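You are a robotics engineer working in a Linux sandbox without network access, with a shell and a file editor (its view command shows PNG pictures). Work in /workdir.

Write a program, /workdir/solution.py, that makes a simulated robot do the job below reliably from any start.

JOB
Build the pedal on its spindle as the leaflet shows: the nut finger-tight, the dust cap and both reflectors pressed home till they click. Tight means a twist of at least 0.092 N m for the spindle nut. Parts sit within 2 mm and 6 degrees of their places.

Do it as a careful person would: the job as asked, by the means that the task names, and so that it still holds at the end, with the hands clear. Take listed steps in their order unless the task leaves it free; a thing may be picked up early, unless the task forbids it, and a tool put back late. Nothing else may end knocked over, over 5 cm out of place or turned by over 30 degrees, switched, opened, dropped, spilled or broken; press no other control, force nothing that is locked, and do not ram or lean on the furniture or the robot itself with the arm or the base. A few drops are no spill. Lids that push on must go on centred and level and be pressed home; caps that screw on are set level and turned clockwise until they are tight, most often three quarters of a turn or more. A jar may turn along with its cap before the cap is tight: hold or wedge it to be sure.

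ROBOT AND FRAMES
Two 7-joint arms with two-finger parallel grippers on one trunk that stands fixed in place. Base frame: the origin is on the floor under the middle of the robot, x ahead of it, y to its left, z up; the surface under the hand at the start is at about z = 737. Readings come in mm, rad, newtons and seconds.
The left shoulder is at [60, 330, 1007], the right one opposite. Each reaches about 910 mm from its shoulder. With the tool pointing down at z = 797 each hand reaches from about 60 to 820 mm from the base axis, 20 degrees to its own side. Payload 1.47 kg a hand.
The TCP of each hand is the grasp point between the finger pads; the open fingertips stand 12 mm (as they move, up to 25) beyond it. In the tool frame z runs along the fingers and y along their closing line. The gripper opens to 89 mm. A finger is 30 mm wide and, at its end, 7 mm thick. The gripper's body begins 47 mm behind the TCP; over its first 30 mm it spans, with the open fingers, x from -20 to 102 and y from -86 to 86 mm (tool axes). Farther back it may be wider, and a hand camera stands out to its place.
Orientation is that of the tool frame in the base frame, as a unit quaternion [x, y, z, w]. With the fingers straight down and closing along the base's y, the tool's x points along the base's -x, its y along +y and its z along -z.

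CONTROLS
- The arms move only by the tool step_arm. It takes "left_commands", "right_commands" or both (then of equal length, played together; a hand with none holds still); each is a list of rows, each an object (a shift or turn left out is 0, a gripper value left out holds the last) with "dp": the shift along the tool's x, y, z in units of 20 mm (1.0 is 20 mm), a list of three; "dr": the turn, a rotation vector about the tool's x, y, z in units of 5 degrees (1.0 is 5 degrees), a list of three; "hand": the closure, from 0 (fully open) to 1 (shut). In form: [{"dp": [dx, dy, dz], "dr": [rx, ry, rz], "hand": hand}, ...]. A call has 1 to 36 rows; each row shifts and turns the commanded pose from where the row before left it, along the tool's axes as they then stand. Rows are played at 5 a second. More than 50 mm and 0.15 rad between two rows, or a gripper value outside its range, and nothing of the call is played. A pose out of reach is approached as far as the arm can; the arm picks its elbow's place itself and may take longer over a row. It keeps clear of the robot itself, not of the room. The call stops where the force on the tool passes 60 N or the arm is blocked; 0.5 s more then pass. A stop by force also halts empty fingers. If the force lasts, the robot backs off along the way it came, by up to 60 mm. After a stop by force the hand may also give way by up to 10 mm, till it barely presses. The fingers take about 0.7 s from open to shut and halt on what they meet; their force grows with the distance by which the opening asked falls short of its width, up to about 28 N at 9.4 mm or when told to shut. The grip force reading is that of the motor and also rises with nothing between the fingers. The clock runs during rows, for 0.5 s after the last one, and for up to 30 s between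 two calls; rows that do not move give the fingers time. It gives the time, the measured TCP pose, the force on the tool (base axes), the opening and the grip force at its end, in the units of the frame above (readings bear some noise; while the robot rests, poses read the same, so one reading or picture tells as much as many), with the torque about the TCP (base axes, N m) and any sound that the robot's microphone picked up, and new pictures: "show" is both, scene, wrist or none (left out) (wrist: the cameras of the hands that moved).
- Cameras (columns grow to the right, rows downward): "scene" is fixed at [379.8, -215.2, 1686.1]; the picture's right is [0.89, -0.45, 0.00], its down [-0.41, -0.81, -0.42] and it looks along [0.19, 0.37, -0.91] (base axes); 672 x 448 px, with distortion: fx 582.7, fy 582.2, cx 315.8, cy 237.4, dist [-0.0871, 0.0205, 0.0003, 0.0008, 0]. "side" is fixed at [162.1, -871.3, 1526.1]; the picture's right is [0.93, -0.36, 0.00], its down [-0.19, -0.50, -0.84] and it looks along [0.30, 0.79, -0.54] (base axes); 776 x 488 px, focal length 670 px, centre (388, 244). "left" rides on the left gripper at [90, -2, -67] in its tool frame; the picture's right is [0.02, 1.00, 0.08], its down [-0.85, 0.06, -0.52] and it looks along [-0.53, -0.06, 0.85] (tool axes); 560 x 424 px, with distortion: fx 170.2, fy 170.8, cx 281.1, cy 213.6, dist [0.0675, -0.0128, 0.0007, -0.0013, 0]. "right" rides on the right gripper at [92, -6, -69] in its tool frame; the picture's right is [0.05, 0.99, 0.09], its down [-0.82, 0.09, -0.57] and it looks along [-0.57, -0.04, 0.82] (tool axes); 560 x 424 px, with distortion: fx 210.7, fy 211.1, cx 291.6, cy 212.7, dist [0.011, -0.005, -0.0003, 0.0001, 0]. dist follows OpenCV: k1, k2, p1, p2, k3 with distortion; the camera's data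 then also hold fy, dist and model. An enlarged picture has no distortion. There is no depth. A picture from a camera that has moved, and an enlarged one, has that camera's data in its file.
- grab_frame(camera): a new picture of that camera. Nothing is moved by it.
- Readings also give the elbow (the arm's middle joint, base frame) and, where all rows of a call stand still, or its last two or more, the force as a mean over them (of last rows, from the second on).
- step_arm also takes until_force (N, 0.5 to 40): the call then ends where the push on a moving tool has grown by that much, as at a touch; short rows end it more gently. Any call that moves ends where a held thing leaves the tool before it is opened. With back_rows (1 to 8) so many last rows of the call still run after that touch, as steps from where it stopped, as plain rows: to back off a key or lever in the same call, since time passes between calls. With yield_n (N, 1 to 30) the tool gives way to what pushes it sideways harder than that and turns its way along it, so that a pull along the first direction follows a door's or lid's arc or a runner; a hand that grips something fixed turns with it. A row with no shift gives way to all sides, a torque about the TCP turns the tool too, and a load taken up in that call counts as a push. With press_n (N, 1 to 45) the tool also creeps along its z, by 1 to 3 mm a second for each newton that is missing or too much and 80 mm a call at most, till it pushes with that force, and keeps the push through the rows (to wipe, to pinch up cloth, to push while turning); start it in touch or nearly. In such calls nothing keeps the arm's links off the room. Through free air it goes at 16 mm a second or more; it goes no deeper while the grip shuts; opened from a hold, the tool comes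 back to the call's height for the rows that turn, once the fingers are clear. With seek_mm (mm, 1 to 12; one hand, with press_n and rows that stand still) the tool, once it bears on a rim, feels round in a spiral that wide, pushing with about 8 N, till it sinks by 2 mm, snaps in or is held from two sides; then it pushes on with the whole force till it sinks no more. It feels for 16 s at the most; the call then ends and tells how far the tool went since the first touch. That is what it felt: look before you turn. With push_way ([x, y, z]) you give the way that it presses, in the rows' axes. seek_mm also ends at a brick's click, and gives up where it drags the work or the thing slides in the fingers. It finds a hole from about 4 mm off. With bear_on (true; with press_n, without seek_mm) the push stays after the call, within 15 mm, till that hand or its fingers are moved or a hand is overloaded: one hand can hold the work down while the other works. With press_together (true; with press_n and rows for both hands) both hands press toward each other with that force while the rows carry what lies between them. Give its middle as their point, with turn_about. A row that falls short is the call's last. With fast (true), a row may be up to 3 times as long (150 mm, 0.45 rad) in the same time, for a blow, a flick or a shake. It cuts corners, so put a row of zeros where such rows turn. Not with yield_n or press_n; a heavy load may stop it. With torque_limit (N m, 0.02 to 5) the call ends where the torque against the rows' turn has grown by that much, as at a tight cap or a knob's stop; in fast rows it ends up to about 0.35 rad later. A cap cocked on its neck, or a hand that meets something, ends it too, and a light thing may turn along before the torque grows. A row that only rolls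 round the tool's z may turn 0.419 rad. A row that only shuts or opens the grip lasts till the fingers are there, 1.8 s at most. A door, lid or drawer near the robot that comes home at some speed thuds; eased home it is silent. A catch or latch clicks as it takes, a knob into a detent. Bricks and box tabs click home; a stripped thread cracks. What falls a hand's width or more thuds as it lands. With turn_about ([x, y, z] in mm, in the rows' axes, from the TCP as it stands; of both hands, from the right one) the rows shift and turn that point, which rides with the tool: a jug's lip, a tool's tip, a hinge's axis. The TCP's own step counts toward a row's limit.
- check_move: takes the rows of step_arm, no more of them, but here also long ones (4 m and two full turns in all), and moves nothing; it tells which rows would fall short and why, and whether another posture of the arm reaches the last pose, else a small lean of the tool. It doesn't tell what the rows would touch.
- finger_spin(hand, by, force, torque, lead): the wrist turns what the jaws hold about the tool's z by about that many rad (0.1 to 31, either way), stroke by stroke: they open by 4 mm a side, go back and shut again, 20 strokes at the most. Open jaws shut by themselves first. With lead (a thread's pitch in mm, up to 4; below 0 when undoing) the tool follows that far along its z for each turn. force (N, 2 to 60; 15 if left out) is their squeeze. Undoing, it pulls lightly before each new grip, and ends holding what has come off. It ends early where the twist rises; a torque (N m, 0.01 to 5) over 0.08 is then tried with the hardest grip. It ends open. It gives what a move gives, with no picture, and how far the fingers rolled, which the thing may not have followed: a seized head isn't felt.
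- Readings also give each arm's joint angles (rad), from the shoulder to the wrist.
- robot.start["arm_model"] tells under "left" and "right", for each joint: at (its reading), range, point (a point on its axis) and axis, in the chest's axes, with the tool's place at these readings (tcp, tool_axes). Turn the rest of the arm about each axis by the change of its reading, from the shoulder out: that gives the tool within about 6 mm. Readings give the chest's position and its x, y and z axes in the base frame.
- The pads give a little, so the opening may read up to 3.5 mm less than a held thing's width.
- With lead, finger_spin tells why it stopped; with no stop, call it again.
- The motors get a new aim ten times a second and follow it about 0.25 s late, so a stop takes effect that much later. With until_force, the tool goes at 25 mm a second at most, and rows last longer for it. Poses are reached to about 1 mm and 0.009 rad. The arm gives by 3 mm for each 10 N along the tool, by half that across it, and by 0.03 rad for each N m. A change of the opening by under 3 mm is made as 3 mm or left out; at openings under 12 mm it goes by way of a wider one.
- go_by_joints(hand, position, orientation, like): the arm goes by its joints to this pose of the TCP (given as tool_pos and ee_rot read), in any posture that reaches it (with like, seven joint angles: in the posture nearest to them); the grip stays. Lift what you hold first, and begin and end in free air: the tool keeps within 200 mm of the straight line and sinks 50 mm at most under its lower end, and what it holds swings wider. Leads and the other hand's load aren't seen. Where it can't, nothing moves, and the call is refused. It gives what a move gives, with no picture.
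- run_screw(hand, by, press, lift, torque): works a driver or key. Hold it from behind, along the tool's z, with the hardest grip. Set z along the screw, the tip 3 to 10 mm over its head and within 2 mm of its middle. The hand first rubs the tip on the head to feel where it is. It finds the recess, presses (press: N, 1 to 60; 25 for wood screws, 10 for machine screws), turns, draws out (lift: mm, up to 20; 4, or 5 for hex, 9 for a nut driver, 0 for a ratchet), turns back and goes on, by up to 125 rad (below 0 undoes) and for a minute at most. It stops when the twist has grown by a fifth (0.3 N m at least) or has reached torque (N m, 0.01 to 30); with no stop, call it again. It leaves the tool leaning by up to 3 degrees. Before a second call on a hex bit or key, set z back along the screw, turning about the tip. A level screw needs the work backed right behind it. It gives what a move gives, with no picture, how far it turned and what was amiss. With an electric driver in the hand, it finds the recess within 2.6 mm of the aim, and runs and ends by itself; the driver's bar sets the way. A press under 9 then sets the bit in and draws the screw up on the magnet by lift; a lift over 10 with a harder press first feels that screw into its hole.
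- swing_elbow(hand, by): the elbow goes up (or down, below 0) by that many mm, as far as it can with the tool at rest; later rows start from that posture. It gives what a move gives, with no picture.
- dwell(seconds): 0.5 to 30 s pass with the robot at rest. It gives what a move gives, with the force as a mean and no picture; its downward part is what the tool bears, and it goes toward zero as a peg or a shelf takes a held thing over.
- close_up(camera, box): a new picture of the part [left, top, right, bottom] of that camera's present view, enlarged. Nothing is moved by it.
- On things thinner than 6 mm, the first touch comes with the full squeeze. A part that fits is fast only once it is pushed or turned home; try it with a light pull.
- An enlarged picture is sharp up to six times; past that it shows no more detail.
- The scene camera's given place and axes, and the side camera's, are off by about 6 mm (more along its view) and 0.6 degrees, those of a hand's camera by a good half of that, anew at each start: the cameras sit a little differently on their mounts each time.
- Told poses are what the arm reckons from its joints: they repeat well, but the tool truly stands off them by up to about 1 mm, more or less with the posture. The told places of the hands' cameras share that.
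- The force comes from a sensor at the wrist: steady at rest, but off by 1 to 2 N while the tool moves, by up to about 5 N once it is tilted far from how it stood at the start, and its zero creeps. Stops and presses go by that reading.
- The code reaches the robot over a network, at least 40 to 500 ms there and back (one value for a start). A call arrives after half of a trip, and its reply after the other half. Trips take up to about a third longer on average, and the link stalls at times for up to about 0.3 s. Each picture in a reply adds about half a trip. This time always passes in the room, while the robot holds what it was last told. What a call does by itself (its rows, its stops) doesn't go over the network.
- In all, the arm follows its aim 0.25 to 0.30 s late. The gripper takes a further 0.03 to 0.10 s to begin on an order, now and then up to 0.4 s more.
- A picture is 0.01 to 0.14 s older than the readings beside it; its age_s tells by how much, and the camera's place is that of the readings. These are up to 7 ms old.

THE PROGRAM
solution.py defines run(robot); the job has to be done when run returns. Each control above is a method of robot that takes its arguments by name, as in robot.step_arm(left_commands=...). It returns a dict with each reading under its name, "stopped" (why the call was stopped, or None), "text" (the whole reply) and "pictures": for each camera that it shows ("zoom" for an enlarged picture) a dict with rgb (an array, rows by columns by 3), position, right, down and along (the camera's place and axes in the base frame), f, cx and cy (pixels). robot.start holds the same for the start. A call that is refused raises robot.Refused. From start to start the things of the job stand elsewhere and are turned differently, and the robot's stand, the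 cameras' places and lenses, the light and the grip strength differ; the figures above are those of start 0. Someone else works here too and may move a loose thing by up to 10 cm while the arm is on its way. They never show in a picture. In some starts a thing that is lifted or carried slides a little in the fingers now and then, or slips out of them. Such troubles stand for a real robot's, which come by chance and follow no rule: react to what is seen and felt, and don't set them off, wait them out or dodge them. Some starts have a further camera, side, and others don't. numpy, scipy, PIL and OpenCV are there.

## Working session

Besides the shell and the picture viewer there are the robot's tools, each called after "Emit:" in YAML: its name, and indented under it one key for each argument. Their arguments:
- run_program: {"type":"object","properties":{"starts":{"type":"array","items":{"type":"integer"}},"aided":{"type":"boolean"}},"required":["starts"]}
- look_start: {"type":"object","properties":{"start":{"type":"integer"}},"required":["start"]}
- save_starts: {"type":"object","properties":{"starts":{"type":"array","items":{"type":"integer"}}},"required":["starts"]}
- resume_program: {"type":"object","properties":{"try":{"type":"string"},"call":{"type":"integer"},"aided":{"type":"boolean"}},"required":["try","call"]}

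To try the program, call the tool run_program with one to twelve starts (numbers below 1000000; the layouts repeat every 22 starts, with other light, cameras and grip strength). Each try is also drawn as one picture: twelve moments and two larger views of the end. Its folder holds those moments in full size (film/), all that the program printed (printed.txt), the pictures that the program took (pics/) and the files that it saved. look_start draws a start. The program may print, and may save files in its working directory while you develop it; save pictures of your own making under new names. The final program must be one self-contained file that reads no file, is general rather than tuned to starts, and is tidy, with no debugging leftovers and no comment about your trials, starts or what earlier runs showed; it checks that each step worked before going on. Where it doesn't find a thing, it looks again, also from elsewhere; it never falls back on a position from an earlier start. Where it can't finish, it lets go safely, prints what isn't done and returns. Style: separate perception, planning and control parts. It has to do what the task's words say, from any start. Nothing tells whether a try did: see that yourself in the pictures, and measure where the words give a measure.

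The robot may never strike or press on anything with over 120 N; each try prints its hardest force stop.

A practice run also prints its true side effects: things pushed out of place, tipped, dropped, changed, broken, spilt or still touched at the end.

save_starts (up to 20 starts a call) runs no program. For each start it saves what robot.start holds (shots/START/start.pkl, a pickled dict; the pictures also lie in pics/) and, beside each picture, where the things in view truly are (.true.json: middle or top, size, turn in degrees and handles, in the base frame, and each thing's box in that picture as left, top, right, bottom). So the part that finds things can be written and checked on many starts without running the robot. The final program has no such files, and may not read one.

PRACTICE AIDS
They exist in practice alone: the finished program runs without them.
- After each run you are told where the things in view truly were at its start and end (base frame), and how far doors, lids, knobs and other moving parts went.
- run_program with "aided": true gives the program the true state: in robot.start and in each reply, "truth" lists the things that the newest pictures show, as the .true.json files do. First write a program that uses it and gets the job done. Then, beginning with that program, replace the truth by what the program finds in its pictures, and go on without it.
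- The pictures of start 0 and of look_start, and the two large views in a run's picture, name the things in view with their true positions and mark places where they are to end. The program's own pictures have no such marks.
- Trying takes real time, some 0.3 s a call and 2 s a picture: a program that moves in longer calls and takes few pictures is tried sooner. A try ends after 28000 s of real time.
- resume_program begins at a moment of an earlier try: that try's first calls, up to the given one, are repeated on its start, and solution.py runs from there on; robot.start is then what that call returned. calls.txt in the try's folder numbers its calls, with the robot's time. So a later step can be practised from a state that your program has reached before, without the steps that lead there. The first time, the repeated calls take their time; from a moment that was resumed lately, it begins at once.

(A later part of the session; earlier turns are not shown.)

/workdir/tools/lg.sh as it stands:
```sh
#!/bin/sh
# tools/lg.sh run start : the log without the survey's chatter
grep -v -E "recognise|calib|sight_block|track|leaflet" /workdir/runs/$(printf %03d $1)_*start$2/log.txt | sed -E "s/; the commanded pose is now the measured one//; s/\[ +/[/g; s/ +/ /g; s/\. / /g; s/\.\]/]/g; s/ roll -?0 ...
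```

```bash
cd /workdir && cat dev/log.py dev/drop.py tools/lq.sh tools/build.sh tools/ed.py; ls; ls runs 2>/dev/null | tail -30
```

```text
# ---- dev logging (not part of the final program) ----
import time, pickle, sys
from PIL import Image
np.set_printoptions(precision=2, suppress=True, linewidth=220)
_T0=time.time(); _W=[None]; _N=[0]; _LOG=open('log.txt','w')
def _p(*a):
    w=_W[0]; print(f"[{time.time()-_T0:.0f}/{time.process_time():.0f}/{w.arm.reply['time_s'] if w else 0:.0f}]",*a,file=_LOG,flush=True)
def _pose(P): return 'None' if P is None else f"{place(P)} yaw {heading(P[:3,0]):.1f} tilt {tilt(P):.1f}"
def _tool(P): return f"{place(P).round(0)} face {heading(np.cross(UP,P[:3,1])*-1):.0f} lean {np.degrees(np.arcsin(P[2,0])):.0f} roll {np.degrees(np.arcsin(P[2,1])):.0f}"
def _wrap(owner,name,after=None,before=None):
    f=owner[name] if isinstance(owner,dict) else getattr(owner,name)
    def g(*a,**k):
        if before: before(*a,**k)
        r=f(*a,**k)
        if after: after(r,*a,**k)
        return r
    if isinstance(owner,dict): owner[name]=g
    else: setattr(owner,name,g)
_G=globals(); _SC=[]; _LAST={}
_wrap(Worker,'__init__',lambda r,s,robot:_W.__setitem__(0,s))
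def _look(v,s,points):
    _N[0]+=1; v.n=_N[0]
    pickle.dump(dict(jpg=cv2.imencode('.png',v.rgb.astype(np.uint8))[1],f=v.focal,c=v.centre,pose=v.pose,tool=s.arm.pose,width=s.arm.width,side=s.arm.side,
      held=s.part and (s.part.name,s.grip.frame),
      scene=s.scene and dict(block=s.scene.block,board=s.scene.board,scale=s.scene.scale,leaflet=s.scene.leaflet,parts=[(p.pose,p.mounted) for p in s.scene.parts])),open(f'v{v.n:03d}.pkl','wb'))
_wrap(Worker,'look',_look)
def _mark(v,shape,pose,sc):
    w=_W[0]; name=next((p.name for p in w.scene.parts if p.shape is shape),'block') if w.scene else 'block0'
    _LAST.setdefault(v.n,{})[name]=(pose,sc); pickle.dump(_LAST,open('fits.pkl','wb'))
_wrap(_G,'match',lambda r,v,shape,*a,**k:(_SC.append(f'v{v.n}:{r[0]:.2f}'),_mark(v,shape,r[1],r[0])))
_wrap(_G,'measure',lambda r,vs,shape,*a,**k:(_SC.append(f'={r[0]:.2f} t{tilt(r[1]):.1f}'),[_mark(v,shape,r[1],r[0]) for v in vs]))
def _sc():
    s=' '.join(_SC); _SC.clear(); return s
def _truth(name):
    w=_W[0]; key={'seal':'pedal seal','red bearing':'red sealed','green bearing':'green sealed','body':'pedal body','nut':'spindle nut','first reflector':'reflector','second reflector':'reflector'}.get(name,name)
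    return [(t['centre'],t['yaw'],t['tilt']) for t in _TR[0] if key in t['name']] or ''
_TR=[[]]
_wrap(_G,'camera_error',lambda r,s:_p('calib',round(r[0],2),place(r[1]@s[0][0].pose)-s[0][0].eye,rotation_vector(r[1])))
_wrap(_G,'sight_block',lambda r,*a:_p('sight_block',a[1],_sc()))
_wrap(_G,'size_block',lambda r,*a:_p('size_block',_pose(r[0]),round(r[1],4),_truth('block')))
_wrap(_G,'track_board',lambda r,v,sc:_p('track',_pose(sc.board),_pose(sc.block),_sc()))
_wrap(_G,'find_leaflet',lambda r,v,sc:_p('leaflet',f'v{v.n}',_pose(r)))
_wrap(_G,'recognise',lambda r,v,sc,part,pt:_p('recognise',part.name,pt,'->',round(r[0],2),_pose(r[1]),_sc(),_truth(part.name)))
_wrap(_G,'measure_loose',lambda r,v,sc,part:_p('loose',part.name,r,part.middle,_pose(part.pose),'table',round(sc.table,1),_sc(),_truth(part.name)))
_wrap(_G,'measure_fixture',lambda r,v,sc:_p('fixture',r,_pose(sc.block),('body '+_pose(inverse(sc.block@sc.body.seat.home)@sc.body.pose)) if sc.body.mounted else '',_sc()))
_wrap(_G,'measure_mounted',lambda r,v,sc,part:_p('mounted',part.name,r,_pose(inverse(sc.home(part))@part.pose),'high',round(heading(-part.pose[:3,2])),_sc(),_truth(part.name)))
_wrap(_G,'measure_held',lambda r,v,tool,part,e,*a:_p('held',*(('None',) if r is None else ('d(tool)',place(r)-place(e),'rot',rotation_vector(r@inverse(e)))),_sc()))
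def _plan(kind):
    return lambda r,s,part,*a:_p(kind,part.name,None if r is None else f"{r.side} cost {r.cost:.1f} w {r.grip.width:.0f} "+(f"pick {_tool(part.pose@r.grip.frame)} " if kind=='transfer' and len(a)<2 else '')+f"end {_tool(r.end)} h {r.height} foot {place(inverse(r.grip.frame))}")
for _k in('transfer','touch'): _wrap(Planner,_k,_plan(_k))
_PR=[None]
def _note(r,s,control,**k):
    reply=s.reply
    ex=[l[:200] for l in reply['text'].split('\n') if l and not l.startswith(('left_','right_','chest','time_s','left joints','right joints','stops so far','hardest press'))]
    if _PR[0] is not None:
        F=s.force-_PR[0][1]; _PR[0][2].append((f"{_PR[0][0]-s.measured[2,3]:.1f}:{F[2]:.0f}({F[0]:.0f},{F[1]:.0f})"+(lambda d:f">{d:.1f}" if abs(d)>=1.5 else "")(dot(place(s.measured)-place(_PR[0][3]),np.cross(UP,_PR[0][3][:3,1])))).replace('-0,','0,').replace('-0)','0)').replace('(0,0)','').replace(':-0',':0')+(str(ex) if ex else ''))
    elif ex and not _SW[0]: _p('   reply',s.side,ex,_tool(s.measured),'w',s.width,'F',s.force)
_wrap(Arm,'call',_note)
_SW=[0]; _EL=[0]
_wrap(Arm,'raise_elbow',lambda r,s:_SW.__setitem__(0,0),lambda s:_SW.__setitem__(0,1))
def _elb(r,s,c,**k):
    e=s.reply['left_elbow'][1]
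    if e>410 and abs(e-_EL[-1])>12: _p('ELBOW',s.reply['left_elbow'],np.degrees(s.reply['left_joint angles']).round(0),_tool(s.pose),list(k)[-1]); _EL.append(e)
    _EL[0]=max(_EL[0],e)
_EL.append(0); _wrap(Arm,'call',_elb)
_wrap(Arm,'unwind',lambda r,s,p:_p('UNWIND',s.side,s.joints.round(0)))
_wrap(_G,'gauge',lambda r,v,sc,p:_SC.append(f'g{sc.gauged[-1]:.3f}/{sc.scale:.3f}'))
def _pb(s,*a,**k): _PR[0]=(s.pose[2,3],s.force,[],s.pose)
def _pa(name):
    def f(r,s,*a,**k):
        L=_PR[0][2]; _PR[0]=None
        L=[x for i,x in enumerate(L) if not x.endswith(':0') or i==len(L)-1]
        _p(name,np.round(a[:3],1) if name=='press' else '',r if not isinstance(r,float) else round(r,1),' '.join(L),'w',s.width)
    return f
for _k in('press','work_free','is_held_down'): _wrap(Arm,_k,_pa(_k),_pb)
_wrap(Arm,'can_play',lambda r,s,p:r or _p('cannot play',_CM[0]))
_wrap(Arm,'reached',lambda r,s,p:r or _p('not reached',place(s.measured)-place(p),rotation_vector(inverse(p)@s.measured)))
_wrap(Setback,'__init__',lambda r,s,*a:_p('SETBACK',*a))
_CM=['']
class _Spy:
    def __init__(s,r): s.r=r
    def __getattr__(s,n):
        f=getattr(s.r,n)
        if n in('start','Refused'): return f
        def g(**k):
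            r=f(**k)
            if 'truth' in r and n in('close_up','grab_frame'): _TR[0]=r['truth']
            if n=='check_move': _CM[0]=r['text'][:250]
            return r
        return g
_run=run
def run(robot):
    try: _run(_Spy(robot))
    finally: print('real',round(time.time()-_T0),'cpu',round(time.process_time()),'views',_N[0],'elbow',_EL[0])

# ---- dev: drops parts on purpose, to practise the recovery ----
_RNG=[None]; _DROPS={}
def _init(r,s,robot):
    _RNG[0]=np.random.default_rng(int(abs(sum(robot.start['left_tool_pos']))*10)+SEED)
    _DROPS.update(DROPS)
    for k in RINGS: _DROPS[k]=int(_RNG[0].random()<0.3)
_wrap(Worker,'__init__',_init)
_insert=Builder.insert
def _drop(s,part,plan):
    if not _DROPS.get(part.name): return _insert(s,part,plan)
    _DROPS[part.name]-=1; arm=s.arm; s.dropped=True
    goal=placed(arm.pose,place(s.above_seat(plan,40)))
    poses=s.way_through(route(Room(s.scene,part),arm.shoulder,arm.pose,goal,arm.width,s.load,arm.twist))
    far=[i for i,p in enumerate(poses) if length((apply(p@inverse(s.grip.frame),part.shape.middle)-place(s.scene.block))[:2])>70 and i>=2] or [2]
    k=_RNG[0].choice(far)
    if arm.play(poses[:k+1]): arm.grip(arm.width+25)
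    arm.grip(0); _p('DROP',part.name,_tool(arm.pose))
    s.check_hold(); raise Setback('still held')
Builder.insert=_drop
_fit=Builder.fit
def _fit2(s,part):
    while 1:
        s.dropped=False
        try: return _fit(s,part)
        except Setback:
            if not s.dropped:
                if part.seat.on_body: print('GAVE UP',part.name); s.withdraw(); return
                raise
Builder.fit=_fit2
_print=print
def print(*a,**k):
    if 'not in the fingers' not in str(a) or k: _print(*a,**k)
SEED=0; RINGS=('seal','red bearing','green bearing','body')
DROPS={'nut':1,'dust cap':3,'first reflector':2,'second reflector':1}
#!/bin/sh
# tools/lq.sh run start from to : the log between two robot times, without match scores
/workdir/tools/lg.sh $1 $2 | awk -v a=${3:-0} -v b=${4:-99999} '$1>=a && $1<=b' | sed -E 's/ [0-9]+:-?[01]\.[0-9][0-9]//g; s/ t[0-9]+\.[0-9]//g; s/ g0\.[0-9]+\/[01]\.[0-9]+//g' | sed -E 's/: the force on the tool changed[^]]*/ touch/; s/ =-?[01]\.[0-9]+//g' | cut -c1-${W:-280}
#!/bin/sh
# usage: tools/build.sh [extra dev files...]
cd /workdir && cat src/*.py "$@" > solution.py && python3 -m py_compile solution.py && wc -l solution.py
def sub(p,old,new,count=1):
    p='/workdir/'+p; s=open(p).read()
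    assert old in s, ('missing',p,old[:80])
    assert count!=1 or s.count(old)==1, ('ambiguous',p,old[:80])
    open(p,'w').write(s.replace(old,new))
def between(p,a,b,new):
    """replace from the start of a up to (not including) b"""
    p='/workdir/'+p; s=open(p).read(); i=s.index(a); j=s.index(b,i+1) if b else len(s)
    open(p,'w').write(s[:i]+new+s[j:])
G,SH,K,V,PE,PL,C,J=['src/'+n+'.py' for n in '10_geometry 20_shapes 25_kit 30_vision 35_perception 40_planning 50_control 60_job'.split()]
L='dev/log.py'
__pycache__
dev
pics
runs
shots
solution.py
src
start0
tools
025_start52
025_start63
026_start63
027_start45
028_start1
028_start45
028_start52
028_start63
029_start63
030_start3
030_start45
030_start52
030_start63
031_start3
032_start11
032_start3
032_start4
032_start5
032_start6
032_start7
032_start8
032_start9
033_start11
034_start12
034_start13
034_start14
034_start15
034_start16
034_start18
035_start8
```

```bash
cd /workdir && for s in 12 15 16; do echo "== $s"; W=230 tools/lq.sh 34 $s | awk '/DROP nut/{f=1} f' | head -34; done
```

```text
== 12
581 DROP nut [675 86 933] face -111 lean -5
581 SETBACK the nut is not in the fingers
586 not reached [0.15 0.64 -1.04] [-0.05 0.07 0.22]
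589 transfer nut None
589 SETBACK it could not be taken from where it was last seen
603 UNWIND right [4 -7 21 108 -2 70 26]
630 not reached [0 0.6 1.5] [-0.22 -0.24 -0.13]
639 transfer nut None
639 SETBACK it could not be taken from where it was last seen
648 transfer nut None
648 SETBACK it could not be taken from where it was last seen
656 not reached [1.25 0.88 0.36] [-0.02 -0.18 0.11]
658 transfer nut None
658 SETBACK it could not be taken from where it was last seen
666 transfer nut None
666 SETBACK it could not be taken from where it was last seen
675 transfer nut None
675 SETBACK it could not be taken from where it was last seen
698 transfer nut None
698 SETBACK it could not be taken from where it was last seen
719 transfer nut None
719 SETBACK it could not be taken from where it was last seen
728 transfer nut None
728 SETBACK it could not be taken from where it was last seen
728 SETBACK the nut could not be fitted
736 not reached [0.75 -0 1.56] [-0.05 -0.29 0.22]
738 transfer nut None
738 SETBACK it could not be taken from where it was last seen
748 transfer nut None
748 SETBACK it could not be taken from where it was last seen
757 not reached [1.75 -0.31 -0.04] [-0.5 -0.18 0.12]
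758 transfer nut None
758 SETBACK it could not be taken from where it was last seen
771 transfer nut None
== 15
878 DROP nut [801 -14 911] face -172 lean 29
878 SETBACK the nut is not in the fingers
884 not reached [1.15 -0.3 0.36] [0.19 -0.29 -0.31]
887 transfer nut left cost 46.9 w 15 pick [795 29 779] face 108 lean 45 roll -1 end [459 157 779] face -105 lean 45 foot [-16.34 0 14.06]
907 not reached [1.8 0.05 1.41] [0.21 -0.03 -0.03]
910 not reached [0.14 -1.04 -0.59] [-0.46 0.14 0.04]
913 loose nut True [797.69 23.99 754.93] [796.54 28.34 754.93] yaw 14.8 tilt 90.0 table 748.4
913 transfer nut left cost 47.8 w 15 pick [797 27 776] face 105 lean 45 end [459 157 776] face -105 lean 45 foot [-16.34 0 14.06]
926 work_free False -3.4:-4 -5.3:-4 -7.7:-4 -8.5:-3['left hand out of reach, approached as far as the arm can: row 2 (row 2: the arm is stretched; short by 2.0 mm and 0.07 rad)'] w 14.7
929 SETBACK it did not come away in the fingers
929 transfer nut left cost 49.8 w 15 pick [797 27 776] face 105 lean 45 end [459 157 776] face -105 lean 45 foot [-16.34 0 14.06]
937 loose nut True [798.04 23.68 754.46] [797.03 28.05 754.46] yaw 13.0 tilt 90.0 table 747.9
937 transfer nut None
937 SETBACK it could not be taken from where it was last seen
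948 transfer nut left cost 49.6 w 15 pick [794 35 776] face 105 lean 45 end [457 149 776] face -105 lean 45 foot [-10.34 0 20.36]
961 not reached [-1.18 1.16 -1.01] [-0.14 -0 -0.27]
964 loose nut True [798.03 23.56 754.13] [796.84 27.89 754.13] yaw 15.4 tilt 90.0 table 747.6
964 transfer nut left cost 49.6 w 15 pick [797 26 776] face 105 lean 45 end [459 157 776] face -105 lean 45 foot [-16.34 0 14.06]
978 work_free False -4.5:-3 -6.1:-3 -6.6:-3 -7.2:-3['left hand out of reach, approached as far as the arm can: row 2 (row 2: the arm is stretched; short by 1.0 mm and 0.07 rad)'] w 14.7
982 SETBACK it did not come away in the fingers
982 transfer nut left cost 51.6 w 15 pick [797 26 776] face 105 lean 45 end [459 157 776] face -105 lean 45 foot [-16.34 0 14.06]
990 loose nut True [798.18 23.47 754.25] [797.07 27.83 754.25] yaw 14.3 tilt 90.0 table 747.7
990 transfer nut left cost 51.8 w 15 pick [797 26 776] face 104 lean 45 end [459 157 776] face -105 lean 45 foot [-16.34 0 14.06]
1002 work_free False -4.5:-3 -6.8:-3 -6.5:-3 -8.8:-4['left hand out of reach, approached as far as the arm can: row 2 (row 2: the arm is stretched; short by 2.0 mm and 0.07 rad)'] w 14.7
1006 SETBACK it did not come away in the fingers
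1006 transfer nut left cost 53.8 w 15 pick [797 26 776] face 104 lean 45 end [459 157 776] face -105 lean 45 foot [-16.34 0 14.06]
1014 loose nut True [799.23 24.45 754.27] [798.26 28.84 754.27] yaw 12.5 tilt 90.0 table 747.6
1014 transfer nut None
1014 SETBACK it could not be taken from where it was last seen
1022 not reached [1.45 -0.92 1.36] [0.14 -0.18 -0.09]
1035 not reached [-0.2 0.1 -1.2] [-0.12 -0.02 0.1 ]
1044 transfer nut left cost 54.4 w 15 pick [798 35 778] face 108 lean 45 roll 4 end [459 155 778] face -105 lean 45 foot [-16.34 0 17.06]
1067 loose nut False [798.05 29.64 754.37] [796.67 33.92 754.37] yaw 17.8 tilt 90.0 table 747.6
1067 SETBACK it could not be taken from where it was last seen
== 16
627 DROP nut [686 -120 927] face -158 lean -0
627 SETBACK the nut is not in the fingers
633 not reached [2.1 -1 0.3] [0.12 -0.24 -0.1 ]
642 transfer nut right cost 4.8 w 13 pick [693 -130 781] face 142 lean -0 end [627 -48 908] face -157 lean -0 h 7.4 foot [-7 -0 26.82]
664 not reached [-1.02 0.61 0.25] [-0.4 -0.11 0.39]
665 loose nut True [687.61 -126.57 758.01] [687.61 -126.57 753.6 ] yaw 22.4 table 741.9
665 transfer nut right cost 4.8 w 13 pick [693 -131 780] face 142 lean -0 end [626 -49 908] face -157 lean -0 h 7.4 foot [-7 -0 26.82]
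678 work_free True -11.3:0 w 12.7
678 transfer nut right cost 0.0 w 13 end [626 -49 908] face -157 lean -0 h 7.4 foot [-7 -0 26.82]
686 fixture True [620.14 -50.54 754.33] yaw 8.1 body [0 0 0] yaw 89.8
686 held d(tool) [0.09 0.05 0.08] rot [-0.02 0.14 0.28]
691 held d(tool) [0.11 -0.01 -0.06] rot [0.03 0.17 -0.06]
697 press [5.9 5 1.8] 3.1 1.4:0 3.1:0 3.1:3 3.1:6 3.1:-1 w 12.7
702 is_held_down True 0.0:-4 0.0:0 w 12.7
705 touch nut right cost 0.1 w 13 end [620 -51 901] face -127 lean -0 foot [0 0 26.89]
713 not reached [-0.34 -1.27 0.95] [-0.05 -0.15 -0.33]
715 fixture True [619.97 -50.54 754.02] yaw 8.3 body [0 0 0] yaw 89.5
715 mounted nut True [0.03 0.15 8.64] yaw 45.7 tilt 0.7 high 39
715 touch nut right cost 0.1 w 13 end [620 -51 901] face -126 lean -0 foot [0 0 26.89]
784 reply right ['fingers rolled: 19.024', 'strokes: 7'] [620 -52 906] face 44 lean 1 w 20.0 F [0.3 -0.2 0.5]
852 reply right ['fingers rolled: 18.85', 'strokes: 7'] [620 -50 902] face 44 lean -0 w 20.0 F [0.6 -0.2 0.7]
885 reply right ['fingers rolled: 4.171', 'strokes: 4', 'stopped: the twist at the wrist rose to the torque asked for'] [620 -51 901] face -154 lean 0 roll -1 w 20.4 F [0.6 -0.1 0.7]
894 fixture True [620.18 -50.62 753.99] yaw 8.2 body [0 0 0] yaw 89.7
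894 mounted nut True [-0.07 0.06 0.44] yaw 34.5 tilt 0.3 high -74
894 transfer dust cap right cost 1.1 w 32 pick [527 12 780] face -160 lean 5 end [619 -51 896] face -157 lean 5 h 0.9 foot [-0.79 -0 26 ]
905 loose dust cap True [527.78 11.77 764.43] [527.78 11.77 754.26] yaw 14.4 table 742.6
905 transfer dust cap right cost 1.1 w 32 pick [526 11 780] face -151 lean 5 end [618 -52 896] face -157 lean 5 h 0.9 foot [-0.79 -0 26 ]
917 work_free True -10.7:0 w 31.6
917 transfer dust cap right cost 0.0 w 32 end [618 -52 896] face -157 lean 5 h 0.9 foot [-0.79 -0 26 ]
921 reply right ['heard: thud'] [550 -5 928] face -151 lean 5 w 56.4 F [0.2 -0.1 0.4]
923 DROP dust cap [549 -5 929] face -151 lean 5
923 SETBACK the dust cap is not in the fingers
930 transfer dust cap right cost 20.4 w 32 pick [385 9 771] face -115 lean -30 end [451 -144 768] face 120 lean 60 foot [-4.51 0 12.2 ]
945 not reached [-1.31 -0.88 -0.47] [-0 -0.4 0.06]
```

```bash
cd /workdir && cat src/20_shapes.py | sed -n 1,255p
```

```text
# ---------------------------------------------------------------------------------------------
# Shapes
# ---------------------------------------------------------------------------------------------

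PEGS = np.array([(-55, -145), (-55, 145), (15, 145)], float)
SPINDLE_TIP = 133.0
THREAD = [(4, 123.9), (4, 131.94), (2.95, SPINDLE_TIP), (0, SPINDLE_TIP)]


class Solid:
    """An anticlockwise polygon, revolved about z or, given a span, drawn out along z."""

    def __init__(self, polygon, span=None, at=np.eye(4), rounding=0.0):
        self.polygon, self.span, self.at, self.rounding = np.array(polygon, float), span, at, rounding
        self.back = inverse(at)
        self.cell = max(0.05, np.ptp(self.polygon, axis=0).max() / 1000)
        self.corner = self.polygon.min(0) - 4 * self.cell
        cells = np.round((self.polygon - self.corner) / self.cell).astype(np.int32)
        self.grid = np.zeros(cells.max(0)[::-1] + 4, np.uint8)
        cv2.fillPoly(self.grid, [cells], 1)

    def scaled(self, scale):
        return Solid(self.polygon * scale, self.span and tuple(np.multiply(self.span, scale)),
                     placed(self.at, place(self.at) * scale), self.rounding * scale)

    def contains(self, points):
        x, y, z = np.moveaxis(apply(self.back, points), -1, 0)
        u, v = (x, y) if self.span else (np.hypot(x, y), z)
        col = np.clip((u - self.corner[0]) / self.cell + 0.5, 0, self.grid.shape[1] - 1).astype(int)
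        row = np.clip((v - self.corner[1]) / self.cell + 0.5, 0, self.grid.shape[0] - 1).astype(int)
        inside = self.grid[row, col] > 0
        return inside & (z > self.span[0]) & (z < self.span[1]) if self.span else inside

    def cloud(self, spacing):
        """Points that fill the solid."""
        low, high = self.polygon.min(0), self.polygon.max(0)
        limits = [*zip(low, high), self.span] if self.span else [(-high[0], high[0])] * 2 + [(low[1], high[1])]
        axes = [np.linspace(a + 0.1, b - 0.1, int((b - a) / spacing) + 2) for a, b in limits]
        points = apply(self.at, np.stack(np.meshgrid(*axes), -1).reshape(-1, 3))
        return points[self.contains(points)]

    def segments(self):
        """Straight edges as (start, end, normal of one face, normal of the other, is drawn)."""
        ends = np.roll(self.polygon, -1, 0)
        normals = unit((ends - self.polygon)[:, ::-1] * [1, -1])
        for a, b, normal, before in zip(self.polygon, ends, normals, np.roll(normals, 1, 0)):
            if self.span:
                low, high = self.span
                yield [*a, low], [*b, low], [*normal, 0], -UP, True
                yield [*a, high], [*b, high], [*normal, 0], UP, True
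                yield [*a, low], [*a, high], [*normal, 0], [*before, 0], normal @ before < 0.8
                continue
            step = np.pi / 24
            for phi in np.arange(48) * step:
                def spun(point, offset):
                    return point[0] * np.cos(phi + offset), point[0] * np.sin(phi + offset), point[1]
                if a[0] > 0:
                    outer = a[0] / np.cos(step / 2), a[1]
                    yield spun(outer, -step / 2), spun(outer, step / 2), spun(normal, 0), spun(before, 0), True
                if normal[0] > 0.1:
                    yield spun(a, 0), spun(b, 0), spun(normal, -step / 2), spun(normal, step / 2), False


class Shape:
    """Solids joined into one rigid thing, with points along its edges."""

    def __init__(self, solids, spacing=2.0):
        self.solids, self.spacing = solids, spacing
        rows = []
        for solid in solids:
            own = []
            for a, b, first, second, drawn in solid.segments():
                a, b = np.array(a), np.array(b)
                count = int(np.ceil(length(b - a) / spacing))
                own += [[*a + (b - a) * (i + 0.5) / count, *b - a, *first, *second, drawn, solid.rounding]
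                        for i in range(count)]
            own = np.array(own)
            own[:, :12] = (own[:, :12].reshape(-1, 4, 3) @ solid.at[:3, :3].T).reshape(-1, 12)
            own[:, :3] += place(solid.at)
            point, first, second = own[:, :3], own[:, 6:9], own[:, 9:12]
            probes = np.array([point + 0.3 * first - 0.15 * second, point + 0.3 * second - 0.15 * first])
            covered = np.zeros(len(own), bool)
            for other in solids:
                if other is not solid:
                    covered |= other.contains(probes).any(0)
            own[solid.contains(probes).any(0), 13] = 0  # hollow edges are sharp
            rows.append(own[~covered])
        rows = np.vstack(rows)
        self.points, self.tangents = rows[:, :3], unit(rows[:, 3:6])
        self.first, self.second = rows[:, 6:9], rows[:, 9:12]
        self.drawn, self.rounding = rows[:, 12] > 0, rows[:, 13:]
        self.low, self.high = self.points.min(0), self.points.max(0)
        self.middle = (self.low + self.high) / 2
        self.radius = length(self.points - self.middle).max()

    def scaled(self, scale):
        return Shape([solid.scaled(scale) for solid in self.solids], self.spacing)

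    def cloud(self):
        """Points in and on the shape, for judging clearances."""
        return np.vstack([self.points] + [solid.cloud(self.spacing) for solid in self.solids])

    def contains(self, points):
        return np.any([solid.contains(points) for solid in self.solids], axis=0)

    def hides(self, points, eye):
        """Which points this shape hides from the eye; both are given in its own frame."""
        way = unit(eye - points)
        along = dot(self.middle - points, way)
        chord = np.sqrt(np.maximum(self.radius ** 2 - length(self.middle - points) ** 2 + along ** 2, 0))
        near, far = np.maximum(along - chord, 0.2), np.minimum(along + chord, length(eye - points))
        crossing = far > near
        steps = near[crossing, None] + (far - near)[crossing, None] * np.linspace(0, 1, 28) ** 1.7
        hidden = np.zeros(len(points), bool)
        hidden[crossing] = self.contains(points[crossing, None] + steps[..., None] * way[crossing, None]).any(1)
        return hidden

    def outline(self, eye):
        """The edges that show from the eye: points, tangents and which of them are contours."""
        front = [dot(normal, eye - self.points) > 0 for normal in (self.first, self.second)]
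        contour = front[0] != front[1]
        shown = np.flatnonzero(contour | (self.drawn & front[0]))
        outward = unit(self.first + self.second)
        shown = shown[~self.hides(self.points[shown] + 0.15 * outward[shown], eye)]
        points, tangents, outward, contour = self.points[shown], self.tangents[shown], outward[shown], contour[shown]
        across = unit(np.cross(tangents, eye - points))
        across *= np.sign(dot(across, outward))[:, None]
        inset = outward / dot(outward, self.first[shown])[:, None] - np.where(contour[:, None], across, outward)
        return points - self.rounding[shown] * inset, tangents, contour


def box(x, y, z, **options):
    """A cuboid; each extent is a pair, or a number for the same on both sides."""
    x, y, z = [(-e, e) if np.isscalar(e) else tuple(sorted(e)) for e in (x, y, z)]
    return Solid([(x[0], y[0]), (x[1], y[0]), (x[1], y[1]), (x[0], y[1])], z, **options)


def hexagon(flats):
    return [flats / np.sqrt(3) * np.array([np.cos(a), np.sin(a)]) for a in np.arange(6) * np.pi / 3]


def rounded_rectangle(half, low, high, radius):
    centres = [(half - radius, high - radius), (radius - half, high - radius),
               (radius - half, low + radius), (half - radius, low + radius)]
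    return [np.add(centre, radius * np.array([np.cos(a), np.sin(a)]))
            for i, centre in enumerate(centres) for a in np.radians(90 * i + np.linspace(0, 90, 6))]


def disc(radius, low, high, **options):
    return Solid([(0, low), (radius, low), (radius, high), (0, high)], **options)


def ring_shape(outer, inner, height, bands=()):
    """A ring with broken edges; the bands are the radii where the colour of its faces changes."""
    face = [inner + 0.52, *bands, outer - 0.43]
    return Shape([Solid([(inner, 0.52), *[(r, 0) for r in face], (outer, 0.43), (outer, height - 0.43),
                         *[(r, height) for r in face[::-1]], (inner, height - 0.52)])])


def nut_shape():
    flats = [Solid([(5.2, -3), (6.53, -3.77), (6.53, 3.77), (5.2, 3)], (0.3, 8.75), turn(z=30 + 60 * i))
             for i in range(6)]
    return Shape([Solid([(4.09, 0.5), (4.59, 0), (6.55, 0), (6.55, 9.05), (4.59, 9.05), (4.09, 8.55)])] + flats, 1.0)


def cap_shape():
    return Shape([Solid([(13.9, 0), (16.27, 0), (16.27, 15.56), (15.05, 18.64), (0, 21), (0, 17), (13.9, 17)])])


def body_shape():
    """The pedal body stands along z; its wings reach out along x, each ending in a slot."""
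    solids = [Solid([(13.2, 0), (15.97, 0), (15.97, 9.04), (13.58, 9.04), (13.58, 70.15), (15.95, 70.15),
                     (15.95, 77), (13.7, 77), (13.7, 81.7), (13.1, 82.3), (11.83, 82.3), (11.33, 81.8),
                     (11.33, 75.05), (7.95, 75.05), (7.95, 9), (12.3, 9), (12.3, 1)])]
    for k in (-1, 1):
        solids += [box((9 * k, 34.2 * k), 8.9, (12.2, 21), rounding=0.9),
                   box((9 * k, 34.2 * k), 8.9, (61.15, 70.07), rounding=0.9),
                   box((34.2 * k, 39.15 * k), 11, (12.2, 70.07), rounding=0.7),
                   box((39.15 * k, 46.3 * k), 11, (12.2, 17.9), rounding=0.7)]
        for j in (-1, 1):
            solids += [box((39.15 * k, 46.3 * k), (6.92 * j, 11 * j), (17.9, 70.07), rounding=0.7),
                       box((44.76 * k, 46.3 * k), (5.14 * j, 6.92 * j), (17.9, 68), rounding=0.3)]
    return Shape(solids)


@functools.cache
def block_shape():
    return Shape([box(50, 50, (0, 27), rounding=1.9), Solid(hexagon(15), (27, 36.8)),
                  Solid([(0, 36.8), (11, 36.8), (11, 39.5), (5.98, 39.5), (5.98, 55.1), (3.95, 102), *THREAD])])


def thread_shape():
    return Shape([Solid([(0, THREAD[0][1]), *THREAD])], 0.5)


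def fitting_shapes():
    """The pegs, the stand and the holders on the board, whose origin is where the block is set out."""
    pegs = [[disc(9, 0, 8, at=shift(*peg)), disc(3, 8, 14, at=shift(*peg))] for peg in PEGS]
    holders = [[box(12, 8, (0, 14), at=shift(105, y))] for y in (-105, -150)]
    return [Shape(solids) for solids in pegs + [[disc(11.5, 0, 6, at=shift(105, 115))]] + holders]


def board_shape():
    return Shape([box((-100, 160), 190, (-12, 0))])


def leaflet_shape():
    """The largest sheet: it faces along -x and leans back from its foot on the y axis."""
    return Shape([box((0, 1), 220, (0, 335), at=turn(y=35))])


def fingertip(width):
    """How far the fingers reach beyond the TCP at this opening."""
    return np.interp(width, [0, 5, 13, 24, 32, 45, 60, 75, 89], [24.2, 24.5, 24.9, 24.9, 24.5, 23.3, 20.9, 17.1, 12.05])


@functools.cache
def finger_shape():
    """One finger, from the end of its pad's face: the pad looks along y, the tip along z."""
    flat = turn(x=90)
    return Shape([Solid(rounded_rectangle(14.56, -47.2, -1.34, 2.5), (0, 2), flat),
                  Solid(rounded_rectangle(16, -48.6, 0, 4)[:12] + [(-16, -48.6), (16, -48.6)], (2, 7), flat),
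                  Solid(rounded_rectangle(8, -42, -7.3, 7)[:12] + [(-8, -42), (8, -42)], (7, 14), flat)])


def fingers(tool, width):
    """Both fingers as (shape, pose)."""
    return [(finger_shape(), tool @ turn(z=angle) @ shift(0, -width / 2, fingertip(width))) for angle in (0, 180)]


@functools.cache
def hand_shapes(width):
    """Boxes round the hand behind its fingers, in the tool frame. Its own camera sees the first five."""
    tip, half, boxes = fingertip(width), width / 2, []
    for k in (-1, 1):  # the fingers' links
        boxes += [box(14, (k * half, k * (half + 23)), (-60, tip - 40)),
                  box(12, (k * (half + 20), k * min(half + 56, 86)), (-100, tip - 58))]
    boxes += [box((-21, 32), 62, (-110, -46.5)),  # palm
              box((-62, 45), 50, (-110, -90)),
              box((72, 112), 22, (-105, -52)),  # camera
              box((32, 72), 14, (-110, -88))]  # its bracket
    return [Shape([solid], 22.0) for solid in boxes]


@functools.cache
def hand_points(width):
    """Points that stand for the fingers, and points for the rest of the hand, in the tool frame."""
    plate = rounded_rectangle(16, -48, 0, 4)[:12] + list(itertools.product((-6, 0, 6), (0,)))
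    plate += list(itertools.product(np.linspace(-16, 16, 6), np.linspace(-11, -46, 6)))
    back = [(0, -7.3)] + list(itertools.product((-7, 0, 7), np.linspace(-11, -39, 5)))
    finger = [(x, y, z) for x, z in plate for y in (0, -7)] + [(x, -14, z) for x, z in back]
    return (np.vstack([apply(pose, finger) for _, pose in fingers(np.eye(4), width)]),
            np.vstack([shape.solids[0].cloud(shape.spacing) for shape in hand_shapes(width)]))
```

```bash
cd /workdir && cat dev/view.py; cat tools/lg.sh; tools/lg.sh 34 12 | awk '$1>=575 && $1<=600' | cut -c1-400; grep -n "recognise nut" runs/034_start12/*log* | tail -5 | cut -c1-400; cat /tmp/t5.py
```

```text
import sys,glob,pickle,time,os
os.environ['OMP_NUM_THREADS']='1'
exec(''.join(open(f).read() for f in sorted(glob.glob('/workdir/src/*.py'))))
from PIL import Image
np.set_printoptions(precision=2,suppress=True,linewidth=200)
def rundir(r):
    """'22/50' -> runs/022_start50"""
    a,b=r.split('/'); return glob.glob(f'/workdir/runs/{int(a):03d}_*start{b}')[0]
def getview(r,n):
    d=pickle.load(open(f'{rundir(r)}/v{n:03d}.pkl','rb'))
    rgb=cv2.imdecode(d['jpg'],1); tool=d['tool']
    bl=fingers(tool,d['width'])+[(s,tool) for s in hand_shapes(round(d['width']))[:5]]
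    v=View(dict(rgb=rgb,f=d['f'],cx=d['c'][0]+.5,cy=d['c'][1]+.5),d['pose'],bl); v.n=n; v.d=d; v.tool=tool
    return v
def getscene(v):
    s=v.d['scene']; sc=Scene(s['block'],s['scale']); sc.leaflet=s['leaflet']; sc.board=s.get('board',s['block'])
    for p,(pose,m) in zip(sc.parts,s['parts']): p.pose=pose; p.mounted=m
    return sc
def overlay(v,items,size=None,text=''):
    im=v.rgb.astype(np.uint8).copy()
    for sh,pose in items:
        for p in Trace(v,sh,pose).drawn()[1]: cv2.circle(im,tuple(np.round(p*16).astype(int)),14,(0,255,0),-1,cv2.LINE_AA,4)
    if size: im=cv2.resize(im,(size,size*3//4),interpolation=cv2.INTER_AREA)
    cv2.putText(im,f'v{v.n} {text}',(4,14),0,.45,(255,255,0),1,cv2.LINE_AA)
    return im
def sheet(ims,cols,out='/tmp/a.png'):
    ims=list(ims)
    while len(ims)%cols: ims.append(ims[0]*0)
    Image.fromarray(np.vstack([np.hstack(ims[i:i+cols]) for i in range(0,len(ims),cols)])).save(out)
def P(p): return 'None' if p is None else f"{place(p)} yaw {heading(p[:3,0]):.1f} tilt {tilt(p):.1f}"
if __name__=='__main__':
    # view.py cols width run/start:n,n,n ...   (negative n: no overlay)
    cols,size=int(sys.argv[1]),int(sys.argv[2]); ims=[]
    for a in sys.argv[3:]:
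        r,ns=a.split(':'); F=pickle.load(open(rundir(r)+'/fits.pkl','rb'))
        for n in map(int,ns.split(',')):
            v=getview(r,abs(n)); items=[]; t=''
            if n>0 and v.d['scene']:
                sc=getscene(v); S={p.name:p.shape for p in sc.parts}; S['block']=sc.block_shape
                for k,(pose,s) in F.get(n,{}).items(): items.append((S[k],pose)); t+=f' {k[:6]} {s:.2f}'
            ims.append(overlay(v,items,size,t))
    sheet(ims,cols)
#!/bin/sh
# tools/lg.sh run start : the log without the survey's chatter
grep -v -E "recognise|calib|sight_block|track|leaflet" /workdir/runs/$(printf %03d $1)_*start$2/log.txt | sed -E "s/; the commanded pose is now the measured one//; s/\[ +/[/g; s/ +/ /g; s/\. / /g; s/\.\]/]/g; s/ roll -?0//g; s/(h [0-9]+\.[0-9])[0-9]+/\1/; s/^\[[0-9]+\/[0-9]+\/([0-9]+)\]/\1/; s/ tilt 0.0//g; s/v([0-9]+):/\1:/g; s/ \[\(\[.*$//; s/ h None//; s/(:-?[0-9]+)\(-?[0-3],-?[0-3]\)/\1/g"
575 work_free True -11.0:0 w 12.8
575 transfer nut left cost 0.3 w 13 end [635 24 905] face -176 lean -5 h 7.5 foot [-6.59 -0 28.38]
580 reply left ['heard: thud'] [675 86 934] face -111 lean -5 w 38.0 F [0 -0.1 0.1]
581 DROP nut [675 86 933] face -111 lean -5
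581 SETBACK the nut is not in the fingers
586 not reached [0.15 0.64 -1.04] [-0.05 0.07 0.22]
589 transfer nut None
589 SETBACK it could not be taken from where it was last seen
205:[926/147/806] recognise nut [663.6   81.6  751.55] -> 0.81 [660.78  86.12 754.93] yaw 60.5 tilt 90.0 v199:0.82 v199:0.81 [([663.0, 83.0, 752.0], -121.0, 90)]
209:[936/151/815] recognise nut [670.    86.85 751.55] -> 0.74 [660.03  85.23 755.16] yaw 61.2 tilt 90.0 v205:0.72 v205:0.74 [([663.0, 83.0, 752.0], -121.0, 90)]
213:[945/154/824] recognise nut [662.8   85.18 751.55] -> 0.73 [660.86  85.59 754.93] yaw 59.4 tilt 90.0 v211:0.66 v211:0.73 [([663.0, 83.0, 752.0], -121.0, 90)]
217:[955/158/832] recognise nut [670.    90.04 751.55] -> 0.78 [659.6   85.81 755.05] yaw 62.4 tilt 90.0 v217:0.76 v217:0.78 [([663.0, 83.0, 752.0], -121.0, 90)]
221:[964/162/841] recognise nut [664.4   77.67 751.55] -> 0.76 [660.41  85.94 754.93] yaw 59.8 tilt 90.0 v223:0.76 v223:0.76 [([663.0, 83.0, 752.0], -121.0, 90)]
exec(open('/workdir/dev/view.py').read().split("if __name__")[0])
def tool(P): return f"{place(P).round(0)} f{heading(np.cross(UP,P[:3,1])*-1):.0f} l{np.degrees(np.arcsin(P[2,0])):.0f}"
rng=np.random.default_rng(int(sys.argv[1])); which=int(sys.argv[2]); N=int(sys.argv[3])
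sh={'left':np.array([60,330,1007.]),'right':np.array([60,-330,1007.])}
for t in range(N):
    r,n=[('32/5',102),('32/9',100),('32/6',100),('32/8',112)][t%4]
    sc=getscene(getview(r,n)); part=sc.parts[which]; part.mounted=False
    for p in sc.parts[which+1:]:
        if p.mounted: p.pose=None
    room=Room(sc,part)
    while 1:
        pt=sc.ground(place(sc.block)+[rng.uniform(-130,190),rng.uniform(-220,220),0])
        rest=turn(z=rng.uniform(0,360))@{6:turn(x=90)@turn(z=90),5:turn(x=180),4:turn(x=90),2:turn(x=90)}[which]
        part.pose=part.resting(rest,pt); pts=apply(part.pose,part.shape.points)
        if (room.heights(pts,1.4)<=pts[:,2]+.5).all(): break
    t0=time.time(); pl=Planner(sc,sh).transfer(part,'left')
    print(apply(inverse(sc.block),part.middle).round(0),part.middle.round(0)[:2],round(heading(part.pose[:3,2])),'->',pl and f"{pl.side} {pl.cost:.1f} w{pl.grip.width:.0f} {tool(part.pose@pl.grip.frame)} > {tool(pl.end)} {'D' if pl.height is None else ''}",f'{time.time()-t0:.0f}s',flush=True)
```

```bash
cd /workdir && ls runs/034_start12 | grep -v pkl | head; ls runs/034_start12/film | head -20; cat runs/034_start12/printed.txt | tail -20
```

```text
calls.txt
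film
film.png
log.txt
pics
printed.txt
solution.py
00_0s.png
01_35s.png
02_70s.png
03_102s.png
04_147s.png
05_208s.png
06_258s.png
07_365s.png
08_506s.png
09_629s.png
10_736s.png
11_850s.png
nut: it could not be taken from where it was last seen
nut: it could not be taken from where it was last seen
nut: it could not be taken from where it was last seen
nut: it could not be taken from where it was last seen
nut: it could not be taken from where it was last seen
nut: it could not be taken from where it was last seen
nut: it could not be taken from where it was last seen
nut: it could not be taken from where it was last seen
nut: it could not be taken from where it was last seen
nut: it could not be taken from where it was last seen
nut: it could not be taken from where it was last seen
nut: it could not be taken from where it was last seen
nut: it could not be taken from where it was last seen
nut: it could not be taken from where it was last seen
nut: it could not be taken from where it was last seen
nut: it could not be taken from where it was last seen
nut: it could not be taken from where it was last seen
nut: it could not be taken from where it was last seen
Stopped, as the nut could not be fitted. Not done: nut, dust cap, first reflector, second reflector.
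real 970 cpu 164 views 223 elbow 515.1
```

View /workdir/runs/034_start12/film/11_850s.png

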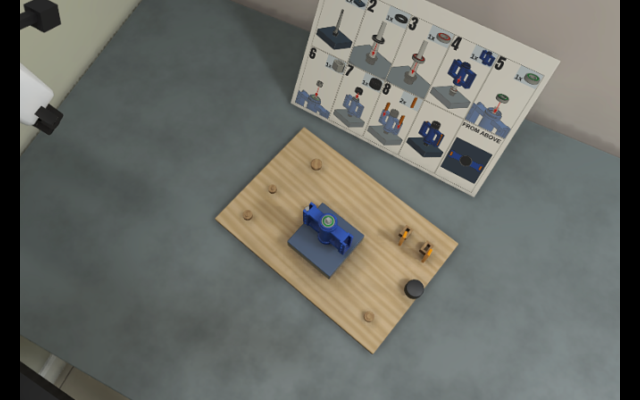

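```bash
cd /workdir && W=700 tools/lq.sh 34 12 | grep -n -E "green|press|reply" | sed -n 1,40p | cut -c1-600 | tail -22
```

```text
17:153 press [44 38 3.5] 37.8 4.3:3 4.8:6 6.6:9 9.1:10 12.6:10 16.0:10 18.2:11 20.0:14 25.2:12 25.4:16 25.6:20(-4,-2) 25.6:23(-4,-2) 26.0:28(-5,-3) 37.4:16>-1.5 37.4:21>-1.5 37.5:27(-5,-2)>-1.6 37.6:30(-4,-2)>-1.7 37.7:35(-5,-3)>-1.8 37.8:37>-2.1 37.7:37>-2.0 37.8:40>-2.0 36.4:1>-2.5['stopped in row 5 (right hand): the held thing left the tool'] w 12.0
26:194 reply right ["stopped in row 8 (right hand) touch] [653 155 774] face -145 lean 37 w 31.5 F [-0.5 0.4 0.9]
29:201 reply right ['heard: thud'] [652 155 893] face -145 lean 37 w 48.7 F [-0.1 0.5 -0.2]
40:248 press [9 5 1.8] 8.9 2.3:0 3.8:0 8.9:0 w 23.5
41:266 press [83.2 8 4 ] 72.0 27.7:-1 68.3:0 70.5:2 71.3:6 72.0:7 72.0:9 72.0:0 w 23.5
48:308 press [19.5 38 3.5] 13.3 2.3:3 2.4:6 3.7:9>1.9 4.2:13>2.0 4.3:17(-5,-2)>1.7 4.5:20>1.6 4.9:25(-5,-3) 5.1:27 5.4:30 5.7:36(-5,-3) 13.1:28 13.1:33 13.3:38(-5,-3) 11.9:3 w 11.5
64:381 press [9 5 1.8] 9.4 9.1:0 w 31.3
65:401 press [85.7 8 4 ] 84.0 81.4:4 84.0:5 84.0:10 83.9:2 w 31.3
71:442 transfer green bearing left cost 0.7 w 22 pick [546 -109 777] face 135 lean -0 end [625 24 897] face 154 lean -0 h 13.2 foot [0 -0 20.87]
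72:456 loose green bearing True [546.14 -107.08 759.13] [546.14 -107.08 755.67] yaw 0.4 table 735.9
73:456 transfer green bearing left cost 0.7 w 22 pick [541 -102 777] face 135 lean -0 end [619 29 896] face 154 lean -0 h 13.2 foot [7 -0 20.87]
75:477 transfer green bearing left cost 0.0 w 22 end [619 29 896] face 154 lean -0 h 13.2 foot [7 -0 20.87]
80:494 press [7.5 2 1.8] 1.9 1.9:2 1.9:1 w 21.6
81:500 press [7.5 5 1.8] 3.6 3.5:-1 3.5:3 3.5:4 3.6:6 3.6:0 w 21.6
82:504 press [3.3 8 4 ] 1.7 0.0:4 1.6:7 1.7:9 1.6:0 w 21.6
83:506 touch green bearing left cost 1.0 w 0 end [626 25 897] face 154 lean -0 foot [0 0 34.73]
85:512 mounted green bearing True [0.62 -1.03 13.82] yaw -0.7 tilt 0.8 high 49
86:512 touch green bearing left cost 1.0 w 0 end [625 26 898] face 154 lean -0 foot [0 0 34.73]
87:533 press [23 38 3.5] 9.3 2.4:1 2.5:5 2.6:9 2.9:14(-4,3) 4.9:15 6.4:16 9.1:18 9.2:21 9.2:25 9.2:29 9.2:33(-4,2) 9.3:37(-4,2) 9.3:40 16.2:1['stopped in row 1 (left hand): the force on the tool passed its limit at 107 N (the readings are from after the stop)'] w 10.5
88:543 press [13.7 38 3 ] -0.1 -0.2:4 0.0:9 -0.3:11>1.6 -0.1:15>1.7 -0.1:18>2.3 -0.2:20>2.8 -0.1:25>3.3 -0.1:28>4.0 -0.3:2>4.5 w 10.5
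90:550 mounted green bearing True [0.16 -0.12 0.29] yaw -0.1 tilt 1.0 high -27
96:580 reply left ['heard: thud'] [675 86 934] face -111 lean -5 w 38.0 F [0 -0.1 0.1]
```

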